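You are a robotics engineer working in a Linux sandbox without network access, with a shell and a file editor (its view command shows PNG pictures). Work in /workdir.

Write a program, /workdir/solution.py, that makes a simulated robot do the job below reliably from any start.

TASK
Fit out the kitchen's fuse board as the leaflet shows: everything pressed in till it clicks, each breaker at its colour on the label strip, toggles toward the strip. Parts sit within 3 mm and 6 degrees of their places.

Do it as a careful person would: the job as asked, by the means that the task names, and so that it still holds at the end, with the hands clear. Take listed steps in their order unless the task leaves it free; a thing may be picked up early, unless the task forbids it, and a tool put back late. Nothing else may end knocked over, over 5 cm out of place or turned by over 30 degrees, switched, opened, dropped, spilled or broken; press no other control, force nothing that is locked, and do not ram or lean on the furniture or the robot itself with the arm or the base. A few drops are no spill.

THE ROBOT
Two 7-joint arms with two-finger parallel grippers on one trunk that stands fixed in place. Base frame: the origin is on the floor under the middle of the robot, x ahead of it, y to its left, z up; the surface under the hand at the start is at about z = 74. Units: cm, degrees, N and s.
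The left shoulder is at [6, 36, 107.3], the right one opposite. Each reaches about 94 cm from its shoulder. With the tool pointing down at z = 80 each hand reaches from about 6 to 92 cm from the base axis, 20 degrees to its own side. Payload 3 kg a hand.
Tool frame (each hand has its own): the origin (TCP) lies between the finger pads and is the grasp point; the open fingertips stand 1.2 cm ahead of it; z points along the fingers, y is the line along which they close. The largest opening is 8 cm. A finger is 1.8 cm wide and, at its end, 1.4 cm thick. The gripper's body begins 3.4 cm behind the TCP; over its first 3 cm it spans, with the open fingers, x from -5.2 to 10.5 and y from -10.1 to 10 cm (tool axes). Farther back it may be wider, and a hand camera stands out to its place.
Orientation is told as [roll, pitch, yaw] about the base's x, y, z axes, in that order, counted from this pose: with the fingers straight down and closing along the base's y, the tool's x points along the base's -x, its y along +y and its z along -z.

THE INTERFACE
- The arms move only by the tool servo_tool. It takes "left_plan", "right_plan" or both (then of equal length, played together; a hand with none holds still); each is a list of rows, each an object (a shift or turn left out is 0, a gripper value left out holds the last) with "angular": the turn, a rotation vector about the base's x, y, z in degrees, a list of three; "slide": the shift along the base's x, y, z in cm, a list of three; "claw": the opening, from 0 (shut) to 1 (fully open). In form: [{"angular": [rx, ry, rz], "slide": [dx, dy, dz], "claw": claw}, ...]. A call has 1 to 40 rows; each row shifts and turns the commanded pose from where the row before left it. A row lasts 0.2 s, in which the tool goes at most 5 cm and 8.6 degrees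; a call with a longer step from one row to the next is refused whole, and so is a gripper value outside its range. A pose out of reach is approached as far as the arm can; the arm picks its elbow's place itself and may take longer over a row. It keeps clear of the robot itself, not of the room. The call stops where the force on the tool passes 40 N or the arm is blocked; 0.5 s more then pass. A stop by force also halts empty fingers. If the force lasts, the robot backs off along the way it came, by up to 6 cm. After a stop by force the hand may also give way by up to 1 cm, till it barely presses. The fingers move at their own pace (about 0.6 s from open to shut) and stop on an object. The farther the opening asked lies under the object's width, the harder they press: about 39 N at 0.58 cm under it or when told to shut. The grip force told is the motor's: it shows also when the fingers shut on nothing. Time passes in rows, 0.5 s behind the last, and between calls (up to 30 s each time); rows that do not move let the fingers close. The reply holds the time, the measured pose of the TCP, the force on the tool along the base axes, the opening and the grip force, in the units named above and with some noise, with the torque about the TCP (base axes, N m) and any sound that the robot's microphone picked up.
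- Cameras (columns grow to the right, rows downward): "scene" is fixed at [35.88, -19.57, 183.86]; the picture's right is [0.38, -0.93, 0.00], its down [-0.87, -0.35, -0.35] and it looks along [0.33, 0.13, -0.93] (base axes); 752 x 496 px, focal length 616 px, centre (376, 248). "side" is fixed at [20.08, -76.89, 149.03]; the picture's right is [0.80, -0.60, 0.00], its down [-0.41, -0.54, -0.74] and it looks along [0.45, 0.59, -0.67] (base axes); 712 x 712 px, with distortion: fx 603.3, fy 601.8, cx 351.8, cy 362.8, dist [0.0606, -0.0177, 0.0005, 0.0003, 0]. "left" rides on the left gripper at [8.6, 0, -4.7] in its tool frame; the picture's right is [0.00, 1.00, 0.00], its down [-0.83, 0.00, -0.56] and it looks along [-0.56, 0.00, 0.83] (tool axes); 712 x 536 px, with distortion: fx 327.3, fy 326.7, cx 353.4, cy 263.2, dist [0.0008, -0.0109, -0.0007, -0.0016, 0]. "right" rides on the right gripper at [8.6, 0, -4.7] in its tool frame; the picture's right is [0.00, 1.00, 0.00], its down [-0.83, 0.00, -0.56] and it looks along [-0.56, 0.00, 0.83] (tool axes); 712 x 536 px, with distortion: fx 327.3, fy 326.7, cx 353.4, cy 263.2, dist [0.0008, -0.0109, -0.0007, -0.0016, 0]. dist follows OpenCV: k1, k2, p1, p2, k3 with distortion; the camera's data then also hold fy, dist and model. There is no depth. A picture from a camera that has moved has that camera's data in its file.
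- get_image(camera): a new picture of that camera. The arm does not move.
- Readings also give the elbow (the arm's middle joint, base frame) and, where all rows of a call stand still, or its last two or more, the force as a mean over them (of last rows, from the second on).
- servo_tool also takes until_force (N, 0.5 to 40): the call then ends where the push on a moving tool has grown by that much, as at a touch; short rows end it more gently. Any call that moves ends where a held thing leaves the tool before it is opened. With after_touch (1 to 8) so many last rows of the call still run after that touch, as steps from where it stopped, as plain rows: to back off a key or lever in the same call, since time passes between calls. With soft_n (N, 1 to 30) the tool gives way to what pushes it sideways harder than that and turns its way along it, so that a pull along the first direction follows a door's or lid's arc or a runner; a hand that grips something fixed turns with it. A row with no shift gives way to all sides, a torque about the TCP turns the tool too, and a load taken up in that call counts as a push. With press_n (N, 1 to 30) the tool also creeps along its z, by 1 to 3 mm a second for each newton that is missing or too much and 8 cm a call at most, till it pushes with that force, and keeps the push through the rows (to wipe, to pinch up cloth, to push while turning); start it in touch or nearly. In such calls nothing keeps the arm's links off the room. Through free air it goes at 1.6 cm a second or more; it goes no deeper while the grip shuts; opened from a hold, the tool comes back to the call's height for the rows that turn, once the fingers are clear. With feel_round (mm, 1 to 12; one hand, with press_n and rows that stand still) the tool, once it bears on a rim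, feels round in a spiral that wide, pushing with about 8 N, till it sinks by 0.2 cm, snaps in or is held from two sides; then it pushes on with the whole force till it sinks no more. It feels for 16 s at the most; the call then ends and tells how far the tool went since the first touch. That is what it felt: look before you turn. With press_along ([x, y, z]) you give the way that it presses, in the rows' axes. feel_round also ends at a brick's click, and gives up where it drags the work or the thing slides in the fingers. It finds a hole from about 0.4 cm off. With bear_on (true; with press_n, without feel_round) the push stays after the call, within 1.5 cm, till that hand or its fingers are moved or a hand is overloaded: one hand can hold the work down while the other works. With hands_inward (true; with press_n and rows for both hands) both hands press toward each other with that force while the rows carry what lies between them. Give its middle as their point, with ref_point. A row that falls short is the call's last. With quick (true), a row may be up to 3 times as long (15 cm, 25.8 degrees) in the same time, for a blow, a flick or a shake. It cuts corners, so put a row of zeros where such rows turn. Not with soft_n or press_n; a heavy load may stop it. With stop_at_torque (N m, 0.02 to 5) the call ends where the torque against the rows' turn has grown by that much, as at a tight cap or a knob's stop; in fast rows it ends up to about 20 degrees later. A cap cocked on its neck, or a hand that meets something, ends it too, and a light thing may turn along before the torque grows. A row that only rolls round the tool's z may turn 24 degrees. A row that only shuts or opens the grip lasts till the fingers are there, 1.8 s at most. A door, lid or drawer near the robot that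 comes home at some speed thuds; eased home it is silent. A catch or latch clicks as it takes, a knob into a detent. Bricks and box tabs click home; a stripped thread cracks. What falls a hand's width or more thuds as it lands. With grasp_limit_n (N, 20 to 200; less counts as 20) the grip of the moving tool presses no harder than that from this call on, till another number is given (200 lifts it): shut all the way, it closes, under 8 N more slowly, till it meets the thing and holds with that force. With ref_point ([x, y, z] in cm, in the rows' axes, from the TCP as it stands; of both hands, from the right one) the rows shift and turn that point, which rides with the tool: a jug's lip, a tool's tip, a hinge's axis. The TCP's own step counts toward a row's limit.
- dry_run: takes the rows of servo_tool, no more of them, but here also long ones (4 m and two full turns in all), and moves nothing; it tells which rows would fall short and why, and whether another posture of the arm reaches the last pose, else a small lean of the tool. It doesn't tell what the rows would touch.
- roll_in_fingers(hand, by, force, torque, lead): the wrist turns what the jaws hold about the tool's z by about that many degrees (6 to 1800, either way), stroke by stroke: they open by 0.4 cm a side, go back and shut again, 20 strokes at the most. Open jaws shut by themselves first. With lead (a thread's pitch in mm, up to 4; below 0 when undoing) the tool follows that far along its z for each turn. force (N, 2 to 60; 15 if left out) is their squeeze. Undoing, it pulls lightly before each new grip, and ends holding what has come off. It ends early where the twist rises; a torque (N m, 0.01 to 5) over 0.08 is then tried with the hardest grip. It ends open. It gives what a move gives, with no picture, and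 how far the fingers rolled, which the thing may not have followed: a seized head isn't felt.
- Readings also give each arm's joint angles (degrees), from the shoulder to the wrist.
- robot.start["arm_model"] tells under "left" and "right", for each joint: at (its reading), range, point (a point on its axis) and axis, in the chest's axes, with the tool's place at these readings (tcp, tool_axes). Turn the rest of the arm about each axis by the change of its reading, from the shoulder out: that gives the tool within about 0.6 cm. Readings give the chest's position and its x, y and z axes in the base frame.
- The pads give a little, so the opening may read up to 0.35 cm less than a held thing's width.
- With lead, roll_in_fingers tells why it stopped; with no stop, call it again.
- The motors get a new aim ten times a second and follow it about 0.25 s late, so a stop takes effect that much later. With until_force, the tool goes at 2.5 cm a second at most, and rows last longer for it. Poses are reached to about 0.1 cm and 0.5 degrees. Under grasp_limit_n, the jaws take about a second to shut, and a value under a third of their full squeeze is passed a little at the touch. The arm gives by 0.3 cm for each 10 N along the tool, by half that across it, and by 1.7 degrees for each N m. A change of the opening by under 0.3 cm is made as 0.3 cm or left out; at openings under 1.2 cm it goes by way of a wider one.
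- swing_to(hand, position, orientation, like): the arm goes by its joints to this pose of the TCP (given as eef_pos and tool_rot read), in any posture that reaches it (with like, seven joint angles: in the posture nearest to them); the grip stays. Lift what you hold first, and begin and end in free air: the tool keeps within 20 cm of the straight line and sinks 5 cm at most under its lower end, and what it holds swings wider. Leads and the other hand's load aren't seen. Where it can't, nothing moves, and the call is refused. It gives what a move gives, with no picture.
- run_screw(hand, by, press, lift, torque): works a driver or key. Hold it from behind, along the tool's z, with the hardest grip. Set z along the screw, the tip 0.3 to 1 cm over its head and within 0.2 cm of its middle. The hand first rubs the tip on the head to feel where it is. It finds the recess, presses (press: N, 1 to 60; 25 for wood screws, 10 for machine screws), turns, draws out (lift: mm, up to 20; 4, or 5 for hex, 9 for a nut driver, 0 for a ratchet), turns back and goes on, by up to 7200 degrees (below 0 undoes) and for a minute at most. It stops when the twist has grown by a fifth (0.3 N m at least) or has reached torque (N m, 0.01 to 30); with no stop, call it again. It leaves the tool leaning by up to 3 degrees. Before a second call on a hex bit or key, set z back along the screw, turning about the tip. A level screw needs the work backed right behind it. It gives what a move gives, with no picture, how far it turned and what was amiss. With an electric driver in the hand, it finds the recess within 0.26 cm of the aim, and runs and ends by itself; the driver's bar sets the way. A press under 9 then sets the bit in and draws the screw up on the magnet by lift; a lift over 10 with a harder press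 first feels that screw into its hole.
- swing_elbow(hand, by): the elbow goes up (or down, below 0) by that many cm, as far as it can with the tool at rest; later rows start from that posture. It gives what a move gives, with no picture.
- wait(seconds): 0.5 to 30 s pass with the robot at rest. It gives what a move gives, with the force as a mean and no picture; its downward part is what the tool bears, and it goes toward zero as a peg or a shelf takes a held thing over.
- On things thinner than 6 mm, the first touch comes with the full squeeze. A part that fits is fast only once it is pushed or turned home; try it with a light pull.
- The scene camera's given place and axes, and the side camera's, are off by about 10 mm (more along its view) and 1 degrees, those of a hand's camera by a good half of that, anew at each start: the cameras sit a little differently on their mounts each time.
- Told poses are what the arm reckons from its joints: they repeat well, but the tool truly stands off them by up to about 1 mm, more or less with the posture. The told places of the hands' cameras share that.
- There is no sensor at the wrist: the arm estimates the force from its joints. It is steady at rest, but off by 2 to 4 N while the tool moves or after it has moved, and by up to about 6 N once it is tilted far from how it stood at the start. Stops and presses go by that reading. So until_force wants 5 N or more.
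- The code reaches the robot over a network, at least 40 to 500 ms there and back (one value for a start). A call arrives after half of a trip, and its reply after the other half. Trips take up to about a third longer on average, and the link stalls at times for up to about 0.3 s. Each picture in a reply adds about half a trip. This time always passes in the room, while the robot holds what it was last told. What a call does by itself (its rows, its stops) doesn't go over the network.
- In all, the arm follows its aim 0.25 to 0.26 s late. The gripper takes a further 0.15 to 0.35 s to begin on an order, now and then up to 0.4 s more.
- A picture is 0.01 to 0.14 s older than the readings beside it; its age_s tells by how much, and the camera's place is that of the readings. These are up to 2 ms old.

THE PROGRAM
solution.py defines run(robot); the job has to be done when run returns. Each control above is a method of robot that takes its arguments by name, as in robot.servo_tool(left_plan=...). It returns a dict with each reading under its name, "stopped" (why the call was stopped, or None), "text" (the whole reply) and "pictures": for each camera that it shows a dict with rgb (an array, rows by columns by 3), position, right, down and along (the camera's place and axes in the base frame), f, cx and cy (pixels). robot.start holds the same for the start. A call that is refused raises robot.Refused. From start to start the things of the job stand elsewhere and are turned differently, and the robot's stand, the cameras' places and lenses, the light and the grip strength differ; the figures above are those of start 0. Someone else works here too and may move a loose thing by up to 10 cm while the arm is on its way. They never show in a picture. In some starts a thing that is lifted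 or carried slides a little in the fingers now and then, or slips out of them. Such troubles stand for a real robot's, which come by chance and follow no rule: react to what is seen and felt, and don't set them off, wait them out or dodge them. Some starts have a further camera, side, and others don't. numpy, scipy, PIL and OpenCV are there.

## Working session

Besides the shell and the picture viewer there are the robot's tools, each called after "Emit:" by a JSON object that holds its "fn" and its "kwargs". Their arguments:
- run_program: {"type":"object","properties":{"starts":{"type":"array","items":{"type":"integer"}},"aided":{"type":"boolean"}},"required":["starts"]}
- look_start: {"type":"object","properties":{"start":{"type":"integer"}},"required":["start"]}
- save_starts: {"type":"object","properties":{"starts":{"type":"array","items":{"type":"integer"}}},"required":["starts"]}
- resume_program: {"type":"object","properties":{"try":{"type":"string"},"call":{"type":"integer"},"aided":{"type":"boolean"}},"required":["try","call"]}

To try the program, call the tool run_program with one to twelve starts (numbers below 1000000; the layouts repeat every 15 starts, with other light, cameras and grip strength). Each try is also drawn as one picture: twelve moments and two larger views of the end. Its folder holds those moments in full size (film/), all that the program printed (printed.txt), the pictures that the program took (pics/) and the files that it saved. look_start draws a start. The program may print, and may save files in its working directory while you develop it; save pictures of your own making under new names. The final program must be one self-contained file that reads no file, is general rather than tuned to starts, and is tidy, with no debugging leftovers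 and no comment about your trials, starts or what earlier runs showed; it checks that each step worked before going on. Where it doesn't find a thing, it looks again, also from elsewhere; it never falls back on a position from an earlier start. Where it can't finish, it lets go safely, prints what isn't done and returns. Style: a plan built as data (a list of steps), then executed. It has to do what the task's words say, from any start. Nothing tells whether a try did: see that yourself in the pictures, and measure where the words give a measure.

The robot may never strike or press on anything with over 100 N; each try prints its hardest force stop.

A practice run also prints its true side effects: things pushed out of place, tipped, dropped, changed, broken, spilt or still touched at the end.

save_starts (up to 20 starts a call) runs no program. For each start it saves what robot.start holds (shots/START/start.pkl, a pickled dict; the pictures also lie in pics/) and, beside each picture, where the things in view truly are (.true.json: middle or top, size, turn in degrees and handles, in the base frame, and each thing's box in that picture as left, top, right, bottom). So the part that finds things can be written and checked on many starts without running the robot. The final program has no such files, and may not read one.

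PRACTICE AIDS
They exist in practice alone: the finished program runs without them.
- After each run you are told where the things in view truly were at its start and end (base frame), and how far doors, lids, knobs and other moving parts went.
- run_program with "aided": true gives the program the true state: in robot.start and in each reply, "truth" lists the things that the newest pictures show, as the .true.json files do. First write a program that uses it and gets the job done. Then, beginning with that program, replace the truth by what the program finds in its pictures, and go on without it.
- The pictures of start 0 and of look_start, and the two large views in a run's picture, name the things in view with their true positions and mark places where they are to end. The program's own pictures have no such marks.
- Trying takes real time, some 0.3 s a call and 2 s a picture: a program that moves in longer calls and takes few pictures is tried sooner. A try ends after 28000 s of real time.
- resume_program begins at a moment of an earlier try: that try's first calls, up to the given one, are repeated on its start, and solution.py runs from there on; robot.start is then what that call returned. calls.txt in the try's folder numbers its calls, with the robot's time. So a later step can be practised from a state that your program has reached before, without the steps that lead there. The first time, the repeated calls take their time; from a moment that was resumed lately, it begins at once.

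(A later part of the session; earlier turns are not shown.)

```bash
cd /workdir; cat src/10_geometry.py src/20_shapes.py src/30_view.py
```

```text
"""Fits out a fuse board with grommets, bars and breakers, each pressed in till it clicks.

The cameras find the board, read its label strip and find the parts. The leaflet's steps are then listed
as data and carried out one by one. Lengths are in cm and angles in degrees, in the robot's base frame.
"""
import itertools
from contextlib import suppress
from dataclasses import dataclass, replace

import cv2
import numpy as np
from scipy import ndimage
from scipy.spatial.transform import Rotation

# ---------------------------------------------------------------- geometry

TABLE_Z = 74.0
UP = np.array([0.0, 0.0, 1.0])
CORNERS = np.array(list(itertools.product((-1.0, 1.0), repeat=3)))
BOX_EDGES = [(a, b) for a, b in itertools.combinations(CORNERS, 2) if (a != b).sum() == 1]


def frame(shift=(0, 0, 0), turn=(0, 0, 0)):
    """A 4x4 pose (or a stack of them) from a shift and a rotation vector in degrees."""
    shift, turn = np.broadcast_arrays(np.asarray(shift, float), np.asarray(turn, float))
    pose = np.tile(np.eye(4), shift.shape[:-1] + (1, 1))
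    pose[..., :3, :3] = Rotation.from_rotvec(np.radians(turn).reshape(-1, 3)).as_matrix().reshape(turn.shape + (3,))
    pose[..., :3, 3] = shift
    return pose


def flat(x, y, yaw=0.0, z=TABLE_Z):
    return frame((x, y, z), (0, 0, yaw))


def apply(pose, points):
    return np.asarray(points, float) @ pose[:3, :3].T + pose[:3, 3]


def nudged(pose, change, pivot=None):
    """The pose shifted by change[:3] and turned by change[3:] about a point, in base axes."""
    pivot = pose[:3, 3] if pivot is None else pivot
    change = np.asarray(change, float)
    return frame(pivot + change[..., :3], change[..., 3:]) @ frame(-pivot) @ pose


def raised(pose, height):
    return frame(height * UP) @ pose


def turn_between(start, end):
    return np.degrees(Rotation.from_matrix(end[:3, :3] @ start[:3, :3].T).as_rotvec())


def yaw_of(pose):
    return np.degrees(np.arctan2(pose[1, 0] - pose[0, 1], pose[0, 0] + pose[1, 1]))


def unit(vectors):
    return vectors / np.maximum(np.linalg.norm(vectors, axis=-1, keepdims=True), 1e-9)


@dataclass
class Solids:
    """Oriented boxes; one marked round is the cylinder inside its box."""
    mid: np.ndarray
    axes: np.ndarray
    half: np.ndarray
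    round: np.ndarray

    @staticmethod
    def of(spans, round_ones=False):
        """From rows of (x0, x1, y0, y1, z0, z1)."""
        spans = np.array(spans, float).reshape(-1, 3, 2)
        return Solids(spans.mean(2), np.tile(np.eye(3), (len(spans), 1, 1)),
                      abs(spans[..., 1] - spans[..., 0]) / 2, np.full(len(spans), round_ones))

    def __add__(self, other):
        return Solids(*(np.concatenate(pair) for pair in zip(vars(self).values(), vars(other).values())))

    def __len__(self):
        return len(self.mid)

    def __getitem__(self, which):
        return Solids(*(values[which] for values in vars(self).values()))

    def at(self, poses):
        """The solids at a pose, or a copy of them at each of a stack of poses."""
        poses = poses.reshape(-1, 1, 4, 4)
        turns = poses[..., :3, :3]
        mid = (turns @ self.mid[..., None])[..., 0] + poses[..., :3, 3]
        return Solids(mid.reshape(-1, 3), (turns @ self.axes).reshape(-1, 3, 3),
                      np.tile(self.half, (len(poses), 1)), np.tile(self.round, len(poses)))

    def grown(self, margin):
        return Solids(self.mid, self.axes, np.maximum(self.half + margin, 1e-3), self.round)

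    def corners(self):
        return (self.mid[:, None] + (CORNERS * self.half[:, None]) @ self.axes.transpose(0, 2, 1)).reshape(-1, 3)

    def contains(self, points):
        local = (points[None] - self.mid[:, None]) @ self.axes / self.half[:, None]
        outside_round = self.round[:, None] & (np.hypot(local[..., 0], local[..., 1]) > 1)
        return ((abs(local) < 1).all(2) & ~outside_round).any(0)

    def entry(self, origin, rays):
        """For each solid and ray, the multiple of the ray at which it enters (inf if it misses)."""
        start = (origin - self.mid)[:, None] @ self.axes
        along = rays @ self.axes + 1e-9
        middle, spread = -start / along, self.half[:, None] / abs(along)
        near, far = (middle - spread).max(2), (middle + spread).min(2)
        for i in np.flatnonzero(self.round):
            p, d = start[i, 0, :2], along[i, :, :2]
            a, b = (d * d).sum(1), d @ p
            root = np.sqrt(np.maximum(b * b - a * (p @ p - self.half[i, 0] ** 2), 0))
            near[i], far[i] = np.maximum(near[i], (-b - root) / a), np.minimum(far[i], (root - b) / a)
        return np.where((near < far) & (far > 0), near, np.inf)

    def hides(self, origin, points):
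        return (self.entry(origin, points - origin) < 1).any(0)

    def gaps(self, other, enough):
        """Each box's clearance from the other boxes by separating axes (below 0: overlap), at most `enough`."""
        if len(self) > 2000:
            return np.concatenate([self[first:first + 2000].gaps(other, enough) for first in range(0, len(self), 2000)])
        extent = [(abs(s.axes) * s.half[:, None]).sum(2) for s in (self, other)]
        offset = other.mid[None] - self.mid[:, None]
        i, j = np.nonzero((abs(offset) < extent[0][:, None] + extent[1][None] + enough).all(2))
        a, b = self.axes[i].transpose(0, 2, 1), other.axes[j].transpose(0, 2, 1)
        lines = unit(np.concatenate([a, b, np.cross(a[:, :, None], b[:, None]).reshape(-1, 9, 3)], 1))
        reach = sum((abs(lines @ s.axes[k]) * s.half[k][:, None]).sum(2) for s, k in ((self, i), (other, j)))
        apart = abs((lines * offset[i, j][:, None]).sum(2)) - reach
        gaps = np.full(len(self), float(enough))
        np.minimum.at(gaps, i, np.where(abs(lines).sum(2) > 0.5, apart, -np.inf).max(1))
        return gaps


NOTHING = Solids.of([])

# ------------------------------------------------------------------ shapes
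# Every shape has x toward the back of the board, y to the left and z up, as it is when fitted.

MATERIALS = ("wood", "grey", "black", "red", "orange", "green", "blue", "purple", "brass")
WOOD = MATERIALS.index("wood")
PITCH = 1.8
RAIL_X, RIB_X, HOLE_X, STRIP_X = -3.5, 3.6, 8.2, -8.65
ROW_YS = (10, 0, -10)  # of the holes and of the ribs, from left to right
FLOOR, RIM = 1.55, 4.0
NOTCH_X, NOTCH_Z = 1.8, 0.42  # the corner of the notch that a module has underneath for the rail


def line(start, end, facing=(0, 0, 0), also_facing=(0, 0, 0), count=None):
    """Outline samples, as rows of point, tangent and two directions that the eye must lie toward."""
    start, end = np.array(start, float), np.array(end, float)
    count = count or round(np.clip(np.linalg.norm(end - start) / 0.2, 2, 10))
    points = start + (end - start) * (np.arange(count)[:, None] + 0.5) / count
    return np.stack(np.broadcast_arrays(points, unit(end - start), facing, also_facing), 1)


def circle(centre, radius, outward=0, upward=0, count=32):
    angle = np.arange(count) * 2 * np.pi / count
    out = np.c_[np.cos(angle), np.sin(angle), np.zeros(count)]
    return np.stack(np.broadcast_arrays(np.add(centre, radius * out), np.cross(UP, out), outward * out, upward * UP), 1)


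def flanks(radius, bottom, top):
    """The upright lines that bound a cylinder, for each side that it can be seen from."""
    out = circle(0, 1, count=24)[:, 0]
    return [line(radius * unit(a + b) + bottom * UP, radius * unit(a + b) + top * UP, side * a, -side * b, 4)
            for a, b in zip(out, np.roll(out, 1, 0)) for side in (1, -1)]


def creases_of(mid, half, is_round):
    """Sparse samples of a solid's edges, as rows of point, tangent and the normals of the faces that meet there."""
    if is_round:
        return [circle(mid + side * half * UP, half[0], 1, side, 16) for side in (1, -1)]
    return [line(mid + a * half, mid + b * half, *np.diag(a)[a == b], count=round(half[a != b][0] * 2 + 0.1) or 1)
            for a, b in BOX_EDGES]


def skin_of(mid, half, is_round, spacing):
    """Surface samples, as rows of point and of normal times area."""
    rows = []
    for axis, side in itertools.product([2] if is_round else range(3), (-1, 1)):
        counts = np.maximum(1, np.round(2 * half / spacing)).astype(int)
        counts[axis] = 1
        grid = (2 * np.indices(counts).reshape(3, -1).T + 1) / counts - 1
        grid[:, axis] = side
        area = 4 * half.prod() / half[axis] / len(grid)
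        rows += [(mid + g * half, side * area * np.eye(3)[axis])
                 for g in grid if not is_round or np.hypot(*g[:2]) < 1]
    if is_round:
        count = round(2 * np.pi * half[0] / spacing)
        rows += [(point, out * 4 * np.pi * half[0] * half[2] / count)
                 for point, _, out, _ in circle(mid, half[0], 1, count=count)]
    return np.array(rows)


class Shape:
    """Solids with a material each. The thing is told by the first material, whose middle is its anchor."""

    def __init__(self, blocks, outline=None, marks=(), round_ones=False, spacing=0.75):
        self.solids = Solids.of([block[1:] for block in blocks], round_ones)
        self.materials = np.array([MATERIALS.index(block[0]) for block in blocks])
        self.core, corners = self.solids.grown(-0.04), self.solids.corners()
        self.centre = (corners.min(0) + corners.max(0)) / 2
        each = list(zip(self.solids.mid, self.solids.half, self.solids.round))
        outline = outline or [line(mid + a * half, mid + b * half) for mid, half, _ in each for a, b in BOX_EDGES]
        edges = np.concatenate(outline)
        self.outline = np.concatenate([edges, *marks])
        creases = np.concatenate([crease for solid in each for crease in creases_of(*solid)])
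        beside = 0.05 * (creases[:, 2] - creases[:, 3])
        buried = self.solids.contains(creases[:, 0] + beside) | self.solids.contains(creases[:, 0] - beside)
        self.creases = creases[~buried]
        skins = [skin_of(*solid, np.minimum(spacing, 1.5 * np.median(solid[1]))) for solid in each]
        skins = [s[~self.solids.contains(s[:, 0] + 0.05 * unit(s[:, 1]))] for s in skins]
        self.skin = np.concatenate(skins)
        self.hull = np.r_[self.skin[::2, 0], edges[::2, 0]]
        self.skin_materials = np.repeat(self.materials, [len(s) for s in skins])
        self.anchor = self.skin[self.skin_materials == self.materials[0], 0].mean(0)
        self.skin[self.skin_materials == MATERIALS.index("brass"), 1] *= (0.3, 0.3, 0)  # its top looks much like wood


def module_shape(colour, units):
    side = units * PITCH / 2 - 0.05
    blocks = [("grey" if colour == "white" else colour, -2.23, 2.23, -side, side, 4.62, 6.6),
              ("grey", -4.07, 4.07, -side, side, NOTCH_Z, 4.62),
              ("grey", -4.07, -NOTCH_X, -side, side, 0, NOTCH_Z),
              ("grey", NOTCH_X, 4.07, -side, side, 0, NOTCH_Z)]
    if colour != "white":
        blocks.append(("grey" if units > 1 else "black", -1.48, -0.74, 0.25 - side, side - 0.25, 6.6, 7.27))
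    shape = Shape(blocks)
    shape.outline[:, 0, 2] = shape.outline[:, 0, 2].clip(0.13)  # its feet are rounded
    return shape


def bar_shape(colour):
    screws = [circle((0, 0.9 * i, 2.72), 0.24, count=8) for i in range(-3, 4)]
    return Shape([(colour, -0.69, 0.69, -3.47, 3.47, 0, 1.87), ("brass", -0.37, 0.37, -3.26, 3.26, 1.87, 2.5)],
                 marks=screws, spacing=(0.35, 0.8, 0.6))


def grommet_shape():
    outline = [circle(1.65 * UP, 1.48, -side, side, 48) for side in (1, -1)]
    outline += [circle(0.7 * UP, 1.47, side, side, 48) for side in (1, -1)]
    outline += [circle(0.08 * UP, 0.95, 1), circle(0.08 * UP, 0.95, -1, -1)]
    marks = [circle(1.76 * UP, 0.79, count=16), *flanks(1.48, 0.8, 1.55), *flanks(0.95, 0.1, 0.7)]
    return Shape([("black", -1.48, 1.48, -1.48, 1.48, 0.7, 1.65), ("black", -0.95, 0.95, -0.95, 0.95, 0, 0.7)],
                 outline, marks, round_ones=True, spacing=0.45)


def board_shape():
    blocks = [("grey", -11, 11, -17, 17, 1.16, FLOOR),
              ("grey", -11, -8.36, -17, 17, FLOOR, RIM + 0.1),
              ("grey", 10.75, 11, -17, 17, FLOOR, RIM),
              ("grey", RAIL_X - 1.75, RAIL_X + 1.75, -14.46, 14.46, FLOOR, 2.3)]
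    outline = []
    for s in (-1, 1):
        blocks += [("grey", -11, 11, s * 16.75, s * 17, FLOOR, RIM),
                   ("grey", RAIL_X - 2.2, RAIL_X + 2.2, s * 14.46, s * 15.24, FLOOR, RIM + 0.05),
                   ("wood", -12.5, 12.5, s * 13, s * 16, 0, 1.16)]
        for height, facing in ((RIM, -s), (1.16, s)):
            outline += [line((s * 11, -17, height), (s * 11, 17, height), (facing, 0, 0), count=42),
                        line((-11, s * 17, height), (11, s * 17, height), (0, facing, 0), count=37)]
        outline += [line((RAIL_X + s * 1.71, -14, 2.3), (RAIL_X + s * 1.71, 14, 2.3), (-s, 0, 0), count=35),
                    line((STRIP_X + s * 0.285, -14.4, RIM + 0.1), (STRIP_X + s * 0.285, 14.4, RIM + 0.1), count=32)]
    for y in ROW_YS:
        blocks.append(("grey", RIB_X - 0.2, RIB_X + 0.2, y - 2, y + 2, FLOOR, 2.15))
        outline.append(circle((HOLE_X, y, FLOOR), 1.0, 1))
        outline += [line((RIB_X - 0.15, end, 1.95), (RIB_X + 0.15, end, 1.95), count=3) for end in (y - 2.02, y + 2.02)]
    shape = Shape(blocks, outline, spacing=3.0)
    shape.outline[:, 0, 2] -= 0.06  # its edges are rounded
    shape.core.mid = shape.core.mid - 0.06 * UP
    return shape


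def hand_at(tools, opening, closing_to=None):
    """The hand's solids at each tool pose. With closing_to, the fingers also fill their way to that opening."""
    hands = HAND.at(tools)
    closing_to = opening if closing_to is None else closing_to
    middle, travel = (np.broadcast_to(opening + sign * closing_to, tools.shape[:-2]).ravel() for sign in (1, -1))
    hands.mid += hands.axes[..., 1] * np.outer(middle / 4, FINGER_SIDES).reshape(-1, 1)
    hands.half[:, 1] += np.outer(travel / 4, abs(FINGER_SIDES)).ravel()
    return hands


# In the tool frame: three pieces of each shut finger, then the body, its upper part, the camera and the wrist.
FINGER = ((0.9, 0, 1.4, -0.9, 1.2), (1.0, 0.8, 2.0, -2.1, -0.9), (1.05, 0.6, 2.7, -3.4, -2.1))
HAND = Solids.of([(-x, x, side * inner, side * outer, z0, z1) for x, inner, outer, z0, z1 in FINGER for side in (-1, 1)]
                 + [(-2.2, 2.2, -10.1, 10.1, -6.4, -3.4), (-2.6, 2.6, -10.3, 10.3, -10.5, -5.6),
                    (-5.2, 10.8, -1.7, 1.7, -10.5, -5.0), (-4.8, 4.8, -4.8, 4.8, -26, -9.5)])
FINGER_SIDES = np.sign(HAND.mid[:, 1])
MODULE_UNITS = {"red": 2, "black": 2, "purple": 1, "blue": 1, "orange": 1, "green": 1, "white": 1}
SHAPES = {f"{colour} module": module_shape(colour, units) for colour, units in MODULE_UNITS.items()}
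SHAPES.update({f"{colour} bar": bar_shape(colour) for colour in ("green", "blue")})
SHAPES["grommet"] = grommet_shape()
BOARD = board_shape()
# What looks unlike the rest of the tray: its label strip, its end stops and its holes.
BOARD_MARKINGS = (Solids.of([(STRIP_X - 0.3, STRIP_X + 0.3, -15, 15, RIM, RIM + 0.1)]
                            + [(RAIL_X - 2.2, RAIL_X + 2.2, s * 14.46, s * 15.24, FLOOR, RIM) for s in (-1, 1)])
                  + Solids.of([(HOLE_X - 1, HOLE_X + 1, y - 1, y + 1, 1.16, FLOOR) for y in ROW_YS], True)).grown(0.15)
LEAFLET = Shape([("grey", 0, 0.3, -21, 21, 0, 31.5)], spacing=2.0)
LEAFLET_FOOT = Solids.of([(0.5, 20, -21, 21, 0, 0.5)])
LEAFLET_LEAN = frame(turn=(0, 28, 0))

# ---------------------------------------------------------------- pictures


class View:
    """One picture with its camera; `own` are the solids of the hand that took it."""

    def __init__(self, camera, picture, own=NOTHING):
        self.camera, self.own = camera, own
        self.rgb = picture["rgb"]
        self.smooth = cv2.GaussianBlur(self.rgb.astype(np.float32) / 255, (0, 0), 0.8)
        self.size = np.array(self.rgb.shape[1::-1])
        axes = np.array([picture["right"], picture["down"], picture["along"]]).T
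        self.pose = self.told = frame(picture["position"], Rotation.from_matrix(axes).as_rotvec(degrees=True))
        self.focal = np.array([picture["f"], picture.get("fy", picture["f"])], float)
        self.centre = np.array([picture["cx"], picture["cy"]], float)
        self.distortion = np.array(picture.get("dist", np.zeros(5)), float)

    @property
    def eye(self):
        return self.pose[:3, 3]

    def correct(self, mount_error):
        self.pose = self.told @ frame(mount_error[:3], mount_error[3:])

    def project(self, points):
        local = (points - self.eye) @ self.pose[:3, :3]
        depth = np.maximum(local[..., 2], 1e-3)
        x, y = np.clip(local[..., 0] / depth, -1.6, 1.6), np.clip(local[..., 1] / depth, -1.6, 1.6)
        k1, k2, p1, p2, k3 = self.distortion
        r = x * x + y * y
        gain = 1 + r * (k1 + r * (k2 + r * k3)) + 2 * (p1 * y + p2 * x)
        return np.stack([x * gain + p2 * r, y * gain + p1 * r], -1) * self.focal + self.centre

    def rays(self, pixels):
        lens = np.array([[self.focal[0], 0, self.centre[0]], [0, self.focal[1], self.centre[1]], [0, 0, 1]])
        plane = cv2.undistortPoints(np.asarray(pixels, float).reshape(-1, 1, 2), lens, self.distortion)[:, 0]
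        return unit(np.c_[plane, np.ones(len(plane))] @ self.pose[:3, :3].T)

    def inside(self, pixels, border=0):
        return ((pixels >= border) & (pixels <= self.size - 1 - border)).all(-1)

    def sees(self, points, blockers=NOTHING):
        seen = self.inside(self.project(points), 4)
        seen[seen] = ~(self.own + blockers).hides(self.eye, points[seen])
        return seen

    def sample(self, pixels, image=None):
        """Interpolated values at a two-dimensional array of pixels."""
        return cv2.remap(self.smooth if image is None else image, pixels.astype(np.float32), None,
                         cv2.INTER_LINEAR, borderMode=cv2.BORDER_REPLICATE)

    def edges_near(self, shape, pose, blockers, reach):
        """Seeks each visible outline sample's edge within `reach` cm across the outline.

        Returns the samples' points, the pixels found, their normals and the edges' strengths."""
        points = apply(pose, shape.outline[:, 0])
        tangents, facings = shape.outline[:, 1] @ pose[:3, :3].T, shape.outline[:, 2:] @ pose[:3, :3].T
        keep = ((facings * (self.eye - points)[:, None]).sum(2) >= 0).all(1)
        keep[keep] = self.sees(points[keep], blockers + shape.core.at(pose))
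        keep &= np.linalg.norm(np.cross(tangents, unit(points - self.eye)), axis=1) > 0.35
        if not keep.any():
            return np.zeros((0, 3)), np.zeros((0, 2)), np.zeros((0, 2)), np.zeros(0)
        points = points[keep]
        pixels = self.project(points)
        along = unit(self.project(points + 0.01 * tangents[keep]) - pixels)
        across = along[:, ::-1] * (-1, 1)
        radius = np.clip(reach * self.focal[0] / np.linalg.norm(points - self.eye, axis=1), 2, 30)[:, None]
        steps = np.arange(-np.ceil(radius.max()) - 1.5, np.ceil(radius.max()) + 1.6, 0.5)
        track = pixels[:, None] + steps[:, None] * across[:, None]
        profile = sum(self.sample(track + k * along[:, None]) for k in (-1.5, 0, 1.5)) / 3
        slope = np.linalg.norm(profile[:, 4:] - profile[:, :-4], axis=2) / 2
        before, peak, after, steps = slope[:, :-2], slope[:, 1:-1], slope[:, 2:], steps[3:-3]
        merit = peak * (peak >= before) * (peak > after) * np.exp(-(steps / radius) ** 2) * (abs(steps) <= radius)
        best = np.arange(len(points)), merit.argmax(1)
        bend = np.minimum(before[best] - 2 * peak[best] + after[best], -1e-9)
        shift = steps[best[1]] + np.clip(0.25 * (before[best] - after[best]) / bend, -0.5, 0.5)
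        return points, pixels + shift[:, None] * across, across, peak[best] * (merit[best] > 0)


def solve(errors, values, spread, weights=1.0, tolerance=np.inf):
    """Robust Gauss-Newton steps for values that are expected within `spread` of zero."""
    for _ in range(3):
        error = errors(values)
        slopes = np.stack([(errors(values + 1e-3 * step) - error) * 1e3 for step in np.diag(spread)], 1)
        weighted = slopes.T * (weights / (1 + (error / tolerance) ** 2))
        values = values - spread * np.linalg.solve(weighted @ slopes + np.eye(len(values)),
                                                   weighted @ error + values / spread)
    return values


def fit_outline(shape, views, arrange, spread, reaches, blockers=NOTHING, values=None):
    """Adjusts values till the shape's outline lies on the pictures' edges.

    arrange(values) returns the shape's pose. Also returns the share of the outline that found its edge."""
    spread = np.array(spread, float)
    values = np.zeros(len(spread)) if values is None else values
    for reach in reaches:
        pose = arrange(values)
        found = [view.edges_near(shape, pose, blockers, reach) for view in views]
        strength = np.concatenate([edges[3] for edges in found])
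        if len(strength) < 8:
            return values, 0.0
        local = [apply(np.linalg.inv(pose), edges[0]) for edges in found]
        scale = np.concatenate([view.focal[0] / np.linalg.norm(edges[0] - view.eye, axis=1)
                                for view, edges in zip(views, found)])

        def errors(trial):
            moved = arrange(trial)
            return np.concatenate([((view.project(apply(moved, points)) - edges[1]) * edges[2]).sum(1)
                                   for view, points, edges in zip(views, local, found)])

        tolerance = np.maximum(0.5, reach * scale / 4)
        weights = np.clip(strength / 0.04, 0, 1) ** 2 / (2 * tolerance) ** 2
        values = solve(errors, values, spread, weights, tolerance)
    return values, float(np.mean((abs(errors(values)) < np.maximum(1.0, 0.06 * scale)) & (strength > 0.01)))


def ground_grid(x_range, y_range, z, cell):
    x, y = np.meshgrid(np.arange(*x_range, cell), np.arange(*y_range, cell), indexing="ij")
    return np.stack([x, y, np.full(x.shape, z)], -1)


def match_board(view):
    """Where the pale tray with its rail and holes best matches a picture from afar, or None."""
    x, y, _ = ground_grid((-13.5, 13.6), (-19.5, 19.6), 0, 0.5).transpose(2, 0, 1)
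    look = 1.0 * ((abs(x) < 11) & (abs(y) < 17)) - 0.3 * ((abs(x - RAIL_X) < 1.75) & (abs(y) < 15))
    look -= 1.5 * (np.hypot(x - HOLE_X, (y + 5) % 10 - 5) < 1.1) * (abs(y) < 12)
    look = ndimage.gaussian_filter(look, 1.0).astype(np.float32)
    pale = np.log(view.smooth + 0.02) @ np.float32([-0.5, 0, 1.5])
    best, pose = 0.6, None
    for yaw in range(-45, 46, 3):
        grid = apply(flat(70, 0, yaw), ground_grid((-60, 60), (-70, 70), 2.5, 0.5))
        score = cv2.matchTemplate(view.sample(view.project(grid), pale), look, cv2.TM_CCOEFF_NORMED)
        i, j = np.unravel_index(score.argmax(), score.shape)
        if score[i, j] > best:
            best, pose = score[i, j], flat(*grid[i + x.shape[0] // 2, j + x.shape[1] // 2, :2], yaw)
    return pose


def sight_board(view, guess, within):
    """The board's pose in this picture's camera frame, sought up to `within` cm from a guess, or None."""
    if view.sees(apply(guess, BOARD.outline[:, 0])).mean() < 0.6:
        return None
    steps = 1.2 * np.arange(-round(within / 1.2), round(within / 1.2) + 1)
    for shift in sorted(itertools.product(steps, steps, (0, -1.5, 1.5)), key=np.linalg.norm):
        start = frame(view.pose[:3, :3] @ shift) @ guess
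        values, share = fit_outline(BOARD, [view], lambda v: nudged(start, v), [1.0] * 6,
                                    (1.0, 0.8, 0.6, 0.45, 0.3, 0.2, 0.15, 0.15))
        if share > 0.87:
            return np.linalg.inv(view.pose) @ nudged(start, values)
    return None


def calibrate(sightings):
    """The board's pose and each camera's mounting error that explain the board as each view saw it."""
    board = flat(*np.median([(*pose[:2, 3], yaw_of(pose)) for pose in
                             (view.told @ seen for view, seen in sightings.items())], axis=0))
    cameras = sorted({view.camera for view in sightings})
    marks = np.array([(x, y, FLOOR) for x in (-8, 8) for y in (-10, 10)])

    def errors(values):
        points, mounts = apply(nudged(board, (*values[:2], 0, 0, 0, values[2])), marks), values[3:].reshape(-1, 2, 3)
        return np.ravel([apply(np.linalg.inv(view.told @ frame(*mounts[cameras.index(view.camera)])), points)
                         - apply(seen, marks) for view, seen in sightings.items()]) / 0.1

    spread = np.array([3, 3, 3] + [0.5, 0.5, 1.0, 0.6, 0.6, 0.6] * len(cameras))
    values = solve(errors, np.zeros(len(spread)), spread)
    values = solve(errors, values, spread, tolerance=1.5)
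    return nudged(board, (*values[:2], 0, 0, 0, values[2])), dict(zip(cameras, values[3:].reshape(-1, 6)))
```

```bash
cd /workdir; cat src/40_find.py
```

```text
# ---------------------------------------------------------- finding things

# Material, then mean and spread of (redness, yellowness, lightness) as logarithms relative to the tray's floor.
COLOURS = (("grey", (0.06, 0.09, -0.7), (0.04, 0.05, 0.2)), ("grey", (0, -0.01, -0.2), (0.025, 0.04, 0.25)),
           ("black", (0.06, 0.07, -1.5), (0.06, 0.08, 0.25)), ("black", (0, -0.03, -1.1), (0.03, 0.04, 0.2)),
           ("red", (0.85, 0.5, -0.35), (0.2, 0.13, 0.3)), ("orange", (0.5, 0.95, -0.3), (0.08, 0.22, 0.3)),
           ("green", (-0.5, 0.2, -0.8), (0.18, 0.14, 0.35)), ("blue", (-0.22, -0.52, -0.8), (0.1, 0.18, 0.35)),
           ("blue", (-0.03, -0.25, -1.2), (0.07, 0.09, 0.35)),
           ("purple", (0.3, -0.38, -0.55), (0.08, 0.1, 0.35)), ("brass", (0.1, 0.8, -0.7), (0.2, 0.25, 0.4)))
# The turns from upright at which each sort of part can lie on a level surface.
RESTS = {"grommet": [(0, turn, 0) for turn in (0, 53, 90, 180)],
         "bar": [(0, turn, 0) for turn in (0, 90, -90, 180)],
         "module": [(0, 0, 0), (90, 0, 0), (-90, 0, 0), (0, 90, 0), (0, -90, 0), (0, 180, 0)]}
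HALF_TURN = frame(turn=(0, 0, 180))
# The first steps of a search, as shift and turn, for a part that lies level and for one that may lean.
LEVEL_SPREAD, FREE_SPREAD = np.array([(0.6, 0.6, 0, 0, 0, 10), (0.6, 0.6, 0.3, 10, 10, 10)])


@dataclass(eq=False)
class Part:
    kind: str
    pose: np.ndarray
    quality: float = 1.0

    @property
    def shape(self):
        return SHAPES[self.kind]

    @property
    def sort(self):
        return self.kind.split()[-1]

    @property
    def solids(self):
        return self.shape.solids.at(self.pose)

    @property
    def centre(self):
        return apply(self.pose, self.shape.centre)

    @property
    def has_toggle(self):
        return self.sort == "module" and self.kind != "white module"

    @property
    def height(self):
        """Of its lowest point, over the table."""
        return self.pose[2, 3] - on_table(self.shape, self.pose[None])[0, 2, 3]

    @property
    def level(self):
        """Flat on the table, on any of its sides."""
        return abs(self.pose[2, :3]).max() > 0.995 and abs(self.height) < 0.25

    @property
    def standing(self):
        """Upright on the table."""
        return self.pose[2, 2] > 0.995 and abs(self.pose[2, 3] - TABLE_Z) < 0.25


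def solids_of(parts):
    return sum((part.solids for part in parts), NOTHING)


def hues(rgb, white):
    red, green, blue = np.moveaxis(np.log(rgb / white + 0.03), -1, 0)
    return np.stack([red - green, (red + green) / 2 - blue, np.maximum(np.maximum(red, green), blue)], -1)


def learn_palette(views, board):
    """One camera's colours of the tray's floor and of the table around it."""
    def typical(local):
        points = apply(board, local.reshape(-1, 3))
        seen = [view.project(points)[view.sees(points, BOARD.solids.at(board))] for view in views]
        colours = [view.sample(pixels[None])[0] for view, pixels in zip(views, seen) if len(pixels)]
        return np.median(np.concatenate(colours), 0)

    return typical(ground_grid((0, 7), (-14, 14), FLOOR + 0.05, 0.5)), typical(ground_grid((-17, 15), (-45, 45), 0, 1))


def material_chances(rgb, palette):
    """For each material, how likely each colour is to be of it."""
    white, table = palette
    colour = hues(rgb, white).astype(np.float32)
    chances = np.zeros((len(MATERIALS),) + colour.shape[:-1], np.float32)
    for name, mean, spread in COLOURS + (("wood", hues(table, white) + (0.01, 0.02, -0.1), (0.04, 0.06, 0.28)),):
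        distance = (((colour - np.float32(mean)) / np.float32(spread)) ** 2) @ np.ones(3, np.float32)
        chances[MATERIALS.index(name)] += (1 + distance / 6) ** -4.5 / np.prod(spread)
    return chances / (chances.sum(0) + 0.2)


def edge_field(rgb):
    """How near each pixel is to an edge, as a complex number whose angle is twice that of the edge's normal."""
    across, down = (cv2.Sobel(np.log(rgb.mean(2) + 0.03), -1, *order) * 625 for order in ((1, 0), (0, 1)))
    doubled = (across + 1j * down) ** 2
    edges = (cv2.Canny(np.int16(across), np.int16(down), 60, 120, L2gradient=True) > 0) * doubled / (abs(doubled) + 1e4)
    return np.complex64(sum(1.25 * blur * ndimage.gaussian_filter(edges, blur) for blur in (1.2, 3)))


class Evidence:
    """A picture's materials and edges through an ideal lens, and what the things found so far explain of them."""

    def __init__(self, view, palette):
        self.view, self.eye = view, view.eye
        self.width, self.height = view.size // 2
        lens = np.diag([*view.focal / 2, 1])
        lens[:2, 2] = view.centre / 2
        self.focal = lens[0, 0]
        self.matrix = lens @ np.linalg.inv(view.pose)[:3]
        v, u = np.indices((self.height, self.width))
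        self.rays = (np.stack([u, v, np.ones_like(u)], -1) @ np.linalg.inv(self.matrix[:, :3]).T).astype(np.float32)
        rgb = view.sample(view.project(self.eye + self.rays))
        self.chances, self.edges = material_chances(rgb, palette), edge_field(rgb)
        self.explained = self.chances[WOOD].copy()
        self.depth = np.full(u.shape, 1e3, np.float32)
        self.depth[[0, -1]] = self.depth[:, [0, -1]] = 0
        self.explain(view.own)

    def explain(self, solids, materials=None):
        """Draws known solids in. Without materials, they account for whatever is seen there."""
        for i in range(len(solids.mid)):
            corners = solids[[i]].corners() @ self.matrix[:, :3].T + self.matrix[:, 3]
            if corners[:, 2].max() < 1:
                continue
            pixels = corners[:, :2] / corners[:, 2:] if corners[:, 2].min() > 0.1 else np.diag(self.view.size)
            (u0, v0), (u1, v1) = np.clip([pixels.min(0), pixels.max(0) + 2], 0, 1e4).astype(int)
            patch = np.s_[v0:v1, u0:u1]
            depth = solids[[i]].entry(self.eye, self.rays[patch].reshape(-1, 3)).reshape(self.depth[patch].shape)
            nearer = depth < self.depth[patch]
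            self.depth[patch][nearer] = depth[nearer]
            if materials is None:
                self.explained[patch][nearer], self.edges[patch][nearer] = 1, 0
            else:
                self.explained[patch][nearer] = self.chances[materials[i]][patch][nearer]

    def locate(self, projected):
        """Flat pixel indices of points given as (u * depth, v * depth, depth), and whether they show."""
        depth = np.maximum(projected[2], 0.01)
        u = np.clip(projected[0] / depth + 0.5, 0, self.width - 1).astype(np.int32)
        v = np.clip(projected[1] / depth + 0.5, 0, self.height - 1).astype(np.int32)
        index = v * self.width + u
        return index, (depth < self.depth.take(index) + 0.3) & (depth > 1)

    def gain(self, index, materials):
        return self.chances.take(index + materials * self.depth.size) - self.explained.take(index)

    def weigh(self, points):
        """Flat pixel indices of points, and how much this picture counts there."""
        projected = np.float32(self.matrix[:, :3]) @ np.float32(points.T) + np.float32(self.matrix[:, 3:])
        index, shows = self.locate(projected)
        return index, shows * np.minimum(1, self.focal / np.maximum(projected[2], 1) / 6) ** 2


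def agreement(shape, poses, evidence, every=1):
    """For each pose, how much better the pictures' colours and edges are explained with the shape there."""
    points, normals = np.float32(shape.skin[::every].transpose(1, 2, 0))
    creases, tangents, *faces = np.float32(shape.creases.transpose(1, 2, 0))
    sums, sizes = np.zeros((2, len(poses))), 1e-3
    for seen in evidence:
        turns, shifts = np.split(np.float32(seen.matrix @ poses).transpose(1, 0, 2), [3], 2)
        toward = np.einsum("nij,ni->nj", poses[:, :3, :3], seen.eye - poses[:, :3, 3]) - shape.centre
        toward = np.float32(unit(toward) * min(1, seen.focal / np.linalg.norm(toward[0]) / 6) ** 2)
        index, shows = seen.locate(turns @ points + shifts)
        colours = np.maximum(toward @ normals, 0), shows, seen.gain(index, shape.skin_materials[::every])
        projected, onward = turns @ creases + shifts, turns @ tangents
        index, shows = seen.locate(projected)
        right, down = onward[:2] * projected[2] - projected[:2] * onward[2]
        doubled = (down + 1j * right) ** 2
        facing = (np.maximum(*(toward @ face for face in faces)) > 0) * np.linalg.norm(toward[0])
        edges = facing, shows, (seen.edges.take(index) * doubled).real / (abs(doubled) + 1)
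        sums += np.array([(facing * shows * gain).sum(1) for facing, shows, gain in (colours, edges)])
        sizes += np.array([(facing * (0.2 + 0.8 * shows)).sum(1) for facing, shows, _ in (colours, edges)])
    return np.dot((1, 0.7), sums / sizes)


def votes(evidence, points, value):
    """The pictures' weighted mean of value(picture, pixel indices) at each of a grid of points."""
    total, weights = 0.0, 0.15
    for seen in evidence:
        index, weight = seen.weigh(points.reshape(-1, 3))
        total, weights = total + weight * value(seen, index), weights + weight
    return (total / weights).reshape(points.shape[:-1])


def on_table(shape, poses):
    """The poses lowered or raised till the shape rests on the table."""
    lying = abs(poses[:, 2, :3]) * shape.solids.half[:, None]
    drop = np.where(shape.solids.round[:, None], np.hypot(lying[..., 0], lying[..., 1]) + lying[..., 2], lying.sum(2))
    rested = poses.copy()
    rested[:, 2, 3] = TABLE_Z - (shape.solids.mid @ poses[:, 2, :3].T - drop).min(0)
    return rested


def come_to_rest(shape, pose):
    """Where a part ends when it is let go on the table with a slight lean."""
    up = pose[:3, abs(pose[2, :3]).argmax()]
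    lean = np.cross(up * np.sign(up[2]), UP)
    turn = unit(lean) * np.degrees(np.arcsin(np.linalg.norm(lean)))
    return on_table(shape, nudged(pose, (0, 0, 0, *turn), apply(pose, shape.centre))[None])[0]


class Relief:
    """The height of whatever a part could lie on, over a grid on the table."""

    def __init__(self, grid, solids):
        self.corner, self.cell = grid[0, 0, :2], 0.25
        fine = ground_grid(*zip(self.corner, grid[-1, -1, :2]), TABLE_Z, self.cell)
        sky, depth = fine.mean((0, 1)) + 1e4 * UP, 1.0
        for i in range(len(solids)):
            depth = np.minimum(depth, solids[[i]].entry(sky, fine.reshape(-1, 3) - sky))
        self.heights = sky[2] - 1e4 * depth.reshape(fine.shape[:2])

    def under(self, points):
        cells = (points[..., :2] - self.corner) / self.cell + 0.5
        cells = np.clip(cells, 0, np.array(self.heights.shape) - 1).astype(int)
        return self.heights[cells[..., 0], cells[..., 1]]

    def lay(self, shape, poses):
        """The poses lowered or raised till the shape touches what is under it."""
        points = shape.hull @ poses[:, :3, :3].transpose(0, 2, 1) + poses[:, None, :3, 3]
        return raised(poses, (self.under(points) - points[..., 2]).max(1, keepdims=True))


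def climb(shape, poses, evidence, spread, rng, rounds=6, keep=20, relief=None):
    """Random hill climbing from the best of many poses; returns the poses reached, best first."""
    poses = poses[np.argsort(-agreement(shape, poses, evidence, 2))[:keep]]
    for size in np.geomspace(1, 0.2, rounds):
        changes = rng.normal(size=(len(poses), 24, 6)) * spread * size * (np.arange(24) > 0)[:, None]
        centres = poses[:, :3, :3] @ shape.centre + poses[:, :3, 3]
        trials = nudged(poses[:, None], changes, centres[:, None]).reshape(-1, 4, 4)
        trials = relief.lay(shape, trials) if relief else trials
        merit = agreement(shape, trials, evidence).reshape(len(poses), -1)
        best = trials[24 * np.arange(len(poses)) + merit.argmax(1)]
        poses = best[np.argsort(-merit.max(1))][:max(4, len(poses) * 3 // 4)]
    return poses


def refine(shape, pose, views, blockers, spread, reaches=(0.5, 0.3, 0.2, 0.15)):
    """The pose fitted to the pictures' edges, and the share of the outline that was found."""
    pivot, spread = apply(pose, shape.centre), np.maximum(spread, 1e-4)
    values, share = fit_outline(shape, views, lambda v: nudged(pose, v, pivot), spread, reaches, blockers)
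    return nudged(pose, values, pivot), share


class Table:
    """The part of the table's top that holds these points, as a solid and as a grid."""

    def __init__(self, points):
        (x, y), (length, width), yaw = cv2.minAreaRect(np.float32(points[:, :2]))
        self.top = Solids.of([(-length / 2, length / 2, -width / 2, width / 2, -3, 0)]).at(flat(x, y, yaw))
        self.grid = ground_grid(*np.c_[points.min(0), points.max(0)][:2], TABLE_Z, 0.5)

    def margin(self, points):
        """How far each point lies inside the edge."""
        return (self.top.half[0] - abs((points - self.top.mid[0]) @ self.top.axes[0]))[..., :2].min(-1)


def find_table(evidence, board):
    x, y = board[:2, 3]
    grid = ground_grid((x - 35, x + 28), (y - 64, y + 64), TABLE_Z, 0.5)
    wood = votes(evidence, grid, lambda seen, index: seen.chances[WOOD].take(index)) > 0.5
    return Table(grid[ndimage.binary_opening(wood, np.ones((9, 9)))])


def find_leaflet(evidence, board, rng):
    """The solids of the leaflet that leans behind the board, and of its foot."""
    changes = rng.uniform((8, -30, 0, 0, 0, -40), (35, 30, 0, 0, 0, 40), (4000, 6))
    pose = climb(LEAFLET, nudged(board, changes) @ LEAFLET_LEAN, evidence, (2, 2, 0, 0, 0, 4), rng)[0]
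    views = [seen.view for seen in evidence]
    pose, _ = refine(LEAFLET, pose, views, NOTHING, (1, 1, 0.1, 0.5, 0.5, 2), (2, 1.5, 1, 0.6, 0.4))
    if agreement(LEAFLET, pose[None], evidence)[0] < 0.3:
        return NOTHING
    return LEAFLET.solids.at(pose) + LEAFLET_FOOT.at(flat(*pose[:2, 3], yaw_of(pose)))


def toggle_lead(part, views, blockers):
    """Above 0 if a module's toggle looks to be where its pose has it, below 0 if at the other end."""
    toggle, merits = part.shape.solids[-1], []
    marks = toggle.mid + np.outer(np.linspace(-0.6, 0.6, 5), toggle.half * (0, 1, 0))
    dark = MATERIALS[part.shape.materials[-1]] == "black"
    clear = [view for view in views
             if view.sees(apply(part.pose, np.r_[marks, marks * (-1, 1, 1)]), blockers + part.solids[:2]).all()]
    for pose in (part.pose, part.pose @ HALF_TURN):
        edges = [view.edges_near(part.shape, pose, blockers, 0.1) for view in views]
        strength = np.concatenate([found[3][apply(np.linalg.inv(pose), found[0])[:, 2] > 6.65] for found in edges])
        shade = sum(np.log(view.sample(view.project(apply(pose, marks))[None]).mean() + 0.03) for view in clear)
        merits.append(np.minimum(strength / 0.03, 1).sum() / (len(strength) + 5) - 0.1 * dark * shade)
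    return merits[0] - merits[1]


def settle(part, evidence, blockers, spread):
    """The part fitted to the edges, turned the way round that the pictures show, and rated."""
    views = [seen.view for seen in evidence]
    if not views:
        return Part(part.kind, part.pose, 0.0)
    pose, _ = refine(part.shape, part.pose, views, blockers, spread)
    reverse = toggle_lead(Part(part.kind, pose), views, blockers) < 0 if part.has_toggle else pose[0, 0] < 0
    pose, share = refine(part.shape, pose @ HALF_TURN if reverse else pose, views, blockers, spread, (0.2, 0.15))
    merits = {kind: agreement(shape, pose[None], evidence)[0] for kind, shape in SHAPES.items()
              if np.allclose(shape.solids.half[0], part.shape.solids.half[0])}
    other_colour = max(merits.values()) > merits[part.kind] + 0.02
    fitted = Part(part.kind, pose, share * merits[part.kind])
    no_room = fitted.height < -0.35 or blockers.contains(fitted.centre[None])[0]
    return replace(fitted, quality=0.0) if other_colour or no_room else fitted


def best_views(evidence, point, count=5):
    worth = [seen.weigh(point + 1.5 * CORNERS)[1].mean() for seen in evidence]
    return [evidence[i] for i in np.argsort(worth)[::-1][:count] if worth[i] > 0]


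def likely_places(kind, evidence, points, count):
    """The points, out of layers of a grid, where a kind's own colour stands out most and is not yet explained."""
    heat = votes(evidence, points, lambda seen, index: seen.gain(index, SHAPES[kind].materials[0]))
    heat = ndimage.gaussian_filter(heat, (0, 1, 1)) - ndimage.gaussian_filter(heat.clip(0), (0, 8, 8))
    places = []
    while len(places) < count and heat.max() > 0.05:
        places.append(points.reshape(-1, 3)[heat.argmax()])
        heat[np.linalg.norm(points - places[-1], axis=-1) < 4] = 0
    return places


def poses_near(shape, place, rest, rng, lean=0):
    """Random poses of a shape, lying at or near a rest, with its anchor near a place."""
    leans, yaws = rng.normal(size=(800, 3)) * lean, rng.uniform(-180, 180, (800, 1)) * UP
    poses = frame(turn=leans) @ frame(turn=yaws) @ frame(turn=rest)
    poses[:, :3, 3] = place + rng.normal(size=(800, 3)) * 0.7 - poses[:, :3, :3] @ shape.anchor
    return poses


def fit_standing(kind, place, evidence, blockers, rng):
    """The best match near a place for a part that stands on the table."""
    shape, near = SHAPES[kind], best_views(evidence, place)
    poses = climb(shape, on_table(shape, poses_near(shape, place, (0, 0, 0), rng)), near, LEVEL_SPREAD, rng, 5, 8)
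    return settle(Part(kind, poses[0]), near, blockers, LEVEL_SPREAD / 2)


def fit_anyhow(kind, place, evidence, blockers, rng, relief):
    """The best match near a place for a part that may have fallen over, or else may lean on something."""
    shape, near, fits = SHAPES[kind], best_views(evidence, place), []
    for rest, leaning in itertools.product(RESTS[kind.split()[-1]], (False, True)):
        spread = FREE_SPREAD if leaning else LEVEL_SPREAD
        poses = relief.lay(shape, poses_near(shape, place, rest, rng, 25 * leaning))
        poses = climb(shape, poses, near, spread, rng, 6 + 3 * leaning, 8, relief)
        part = settle(Part(kind, poses[0]), near, blockers, spread / 2)
        fits.append((part.quality * (1 - 0.15 * leaning), part))
    return max(fits, key=lambda fit: fit[0])[1]


def comb_board(kind, board, evidence, blockers, rng, relief):
    """The best match anywhere on the board, where a grey part shows little but its edges."""
    shape, near, starts = SHAPES[kind], best_views(evidence, board[:3, 3], 8), []
    for rest, x, y in itertools.product(RESTS[kind.split()[-1]], range(-9, 10, 3), range(-15, 16, 3)):
        poses = relief.lay(shape, poses_near(shape, apply(board, (x, y, 0)), rest, rng, 15))
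        starts.append(poses[agreement(shape, poses, near, 8).argmax()])
    pose = climb(shape, np.array(starts), near, FREE_SPREAD, rng, 12, 150)[0]
    return settle(Part(kind, pose), best_views(evidence, pose[:3, 3]), blockers, FREE_SPREAD / 2)


def read_strip(evidence, board):
    """The colours on the label strip from left to right, each with the middle of its place; [] if unreadable."""
    places = PITCH * (7.5 - np.arange(16))
    points = apply(board, [[(STRIP_X, y + shift, RIM + 0.1) for shift in (-0.4, 0, 0.4)] for y in places])
    colours = list(MODULE_UNITS)
    chances = [votes(evidence, points, lambda seen, index: seen.chances[material].take(index)).mean(1)
               for material in (SHAPES[f"{colour} module"].materials[0] for colour in colours)]
    seen, labels = [colours[i] for i in np.argmax(chances, 0)], []
    while seen:
        colour, units, first = seen[0], MODULE_UNITS[seen[0]], 16 - len(seen)
        if seen[:units] != [colour] * units:
            return []
        labels.append((colour, places[first:first + units].mean()))
        seen = seen[units:]
    return labels
```

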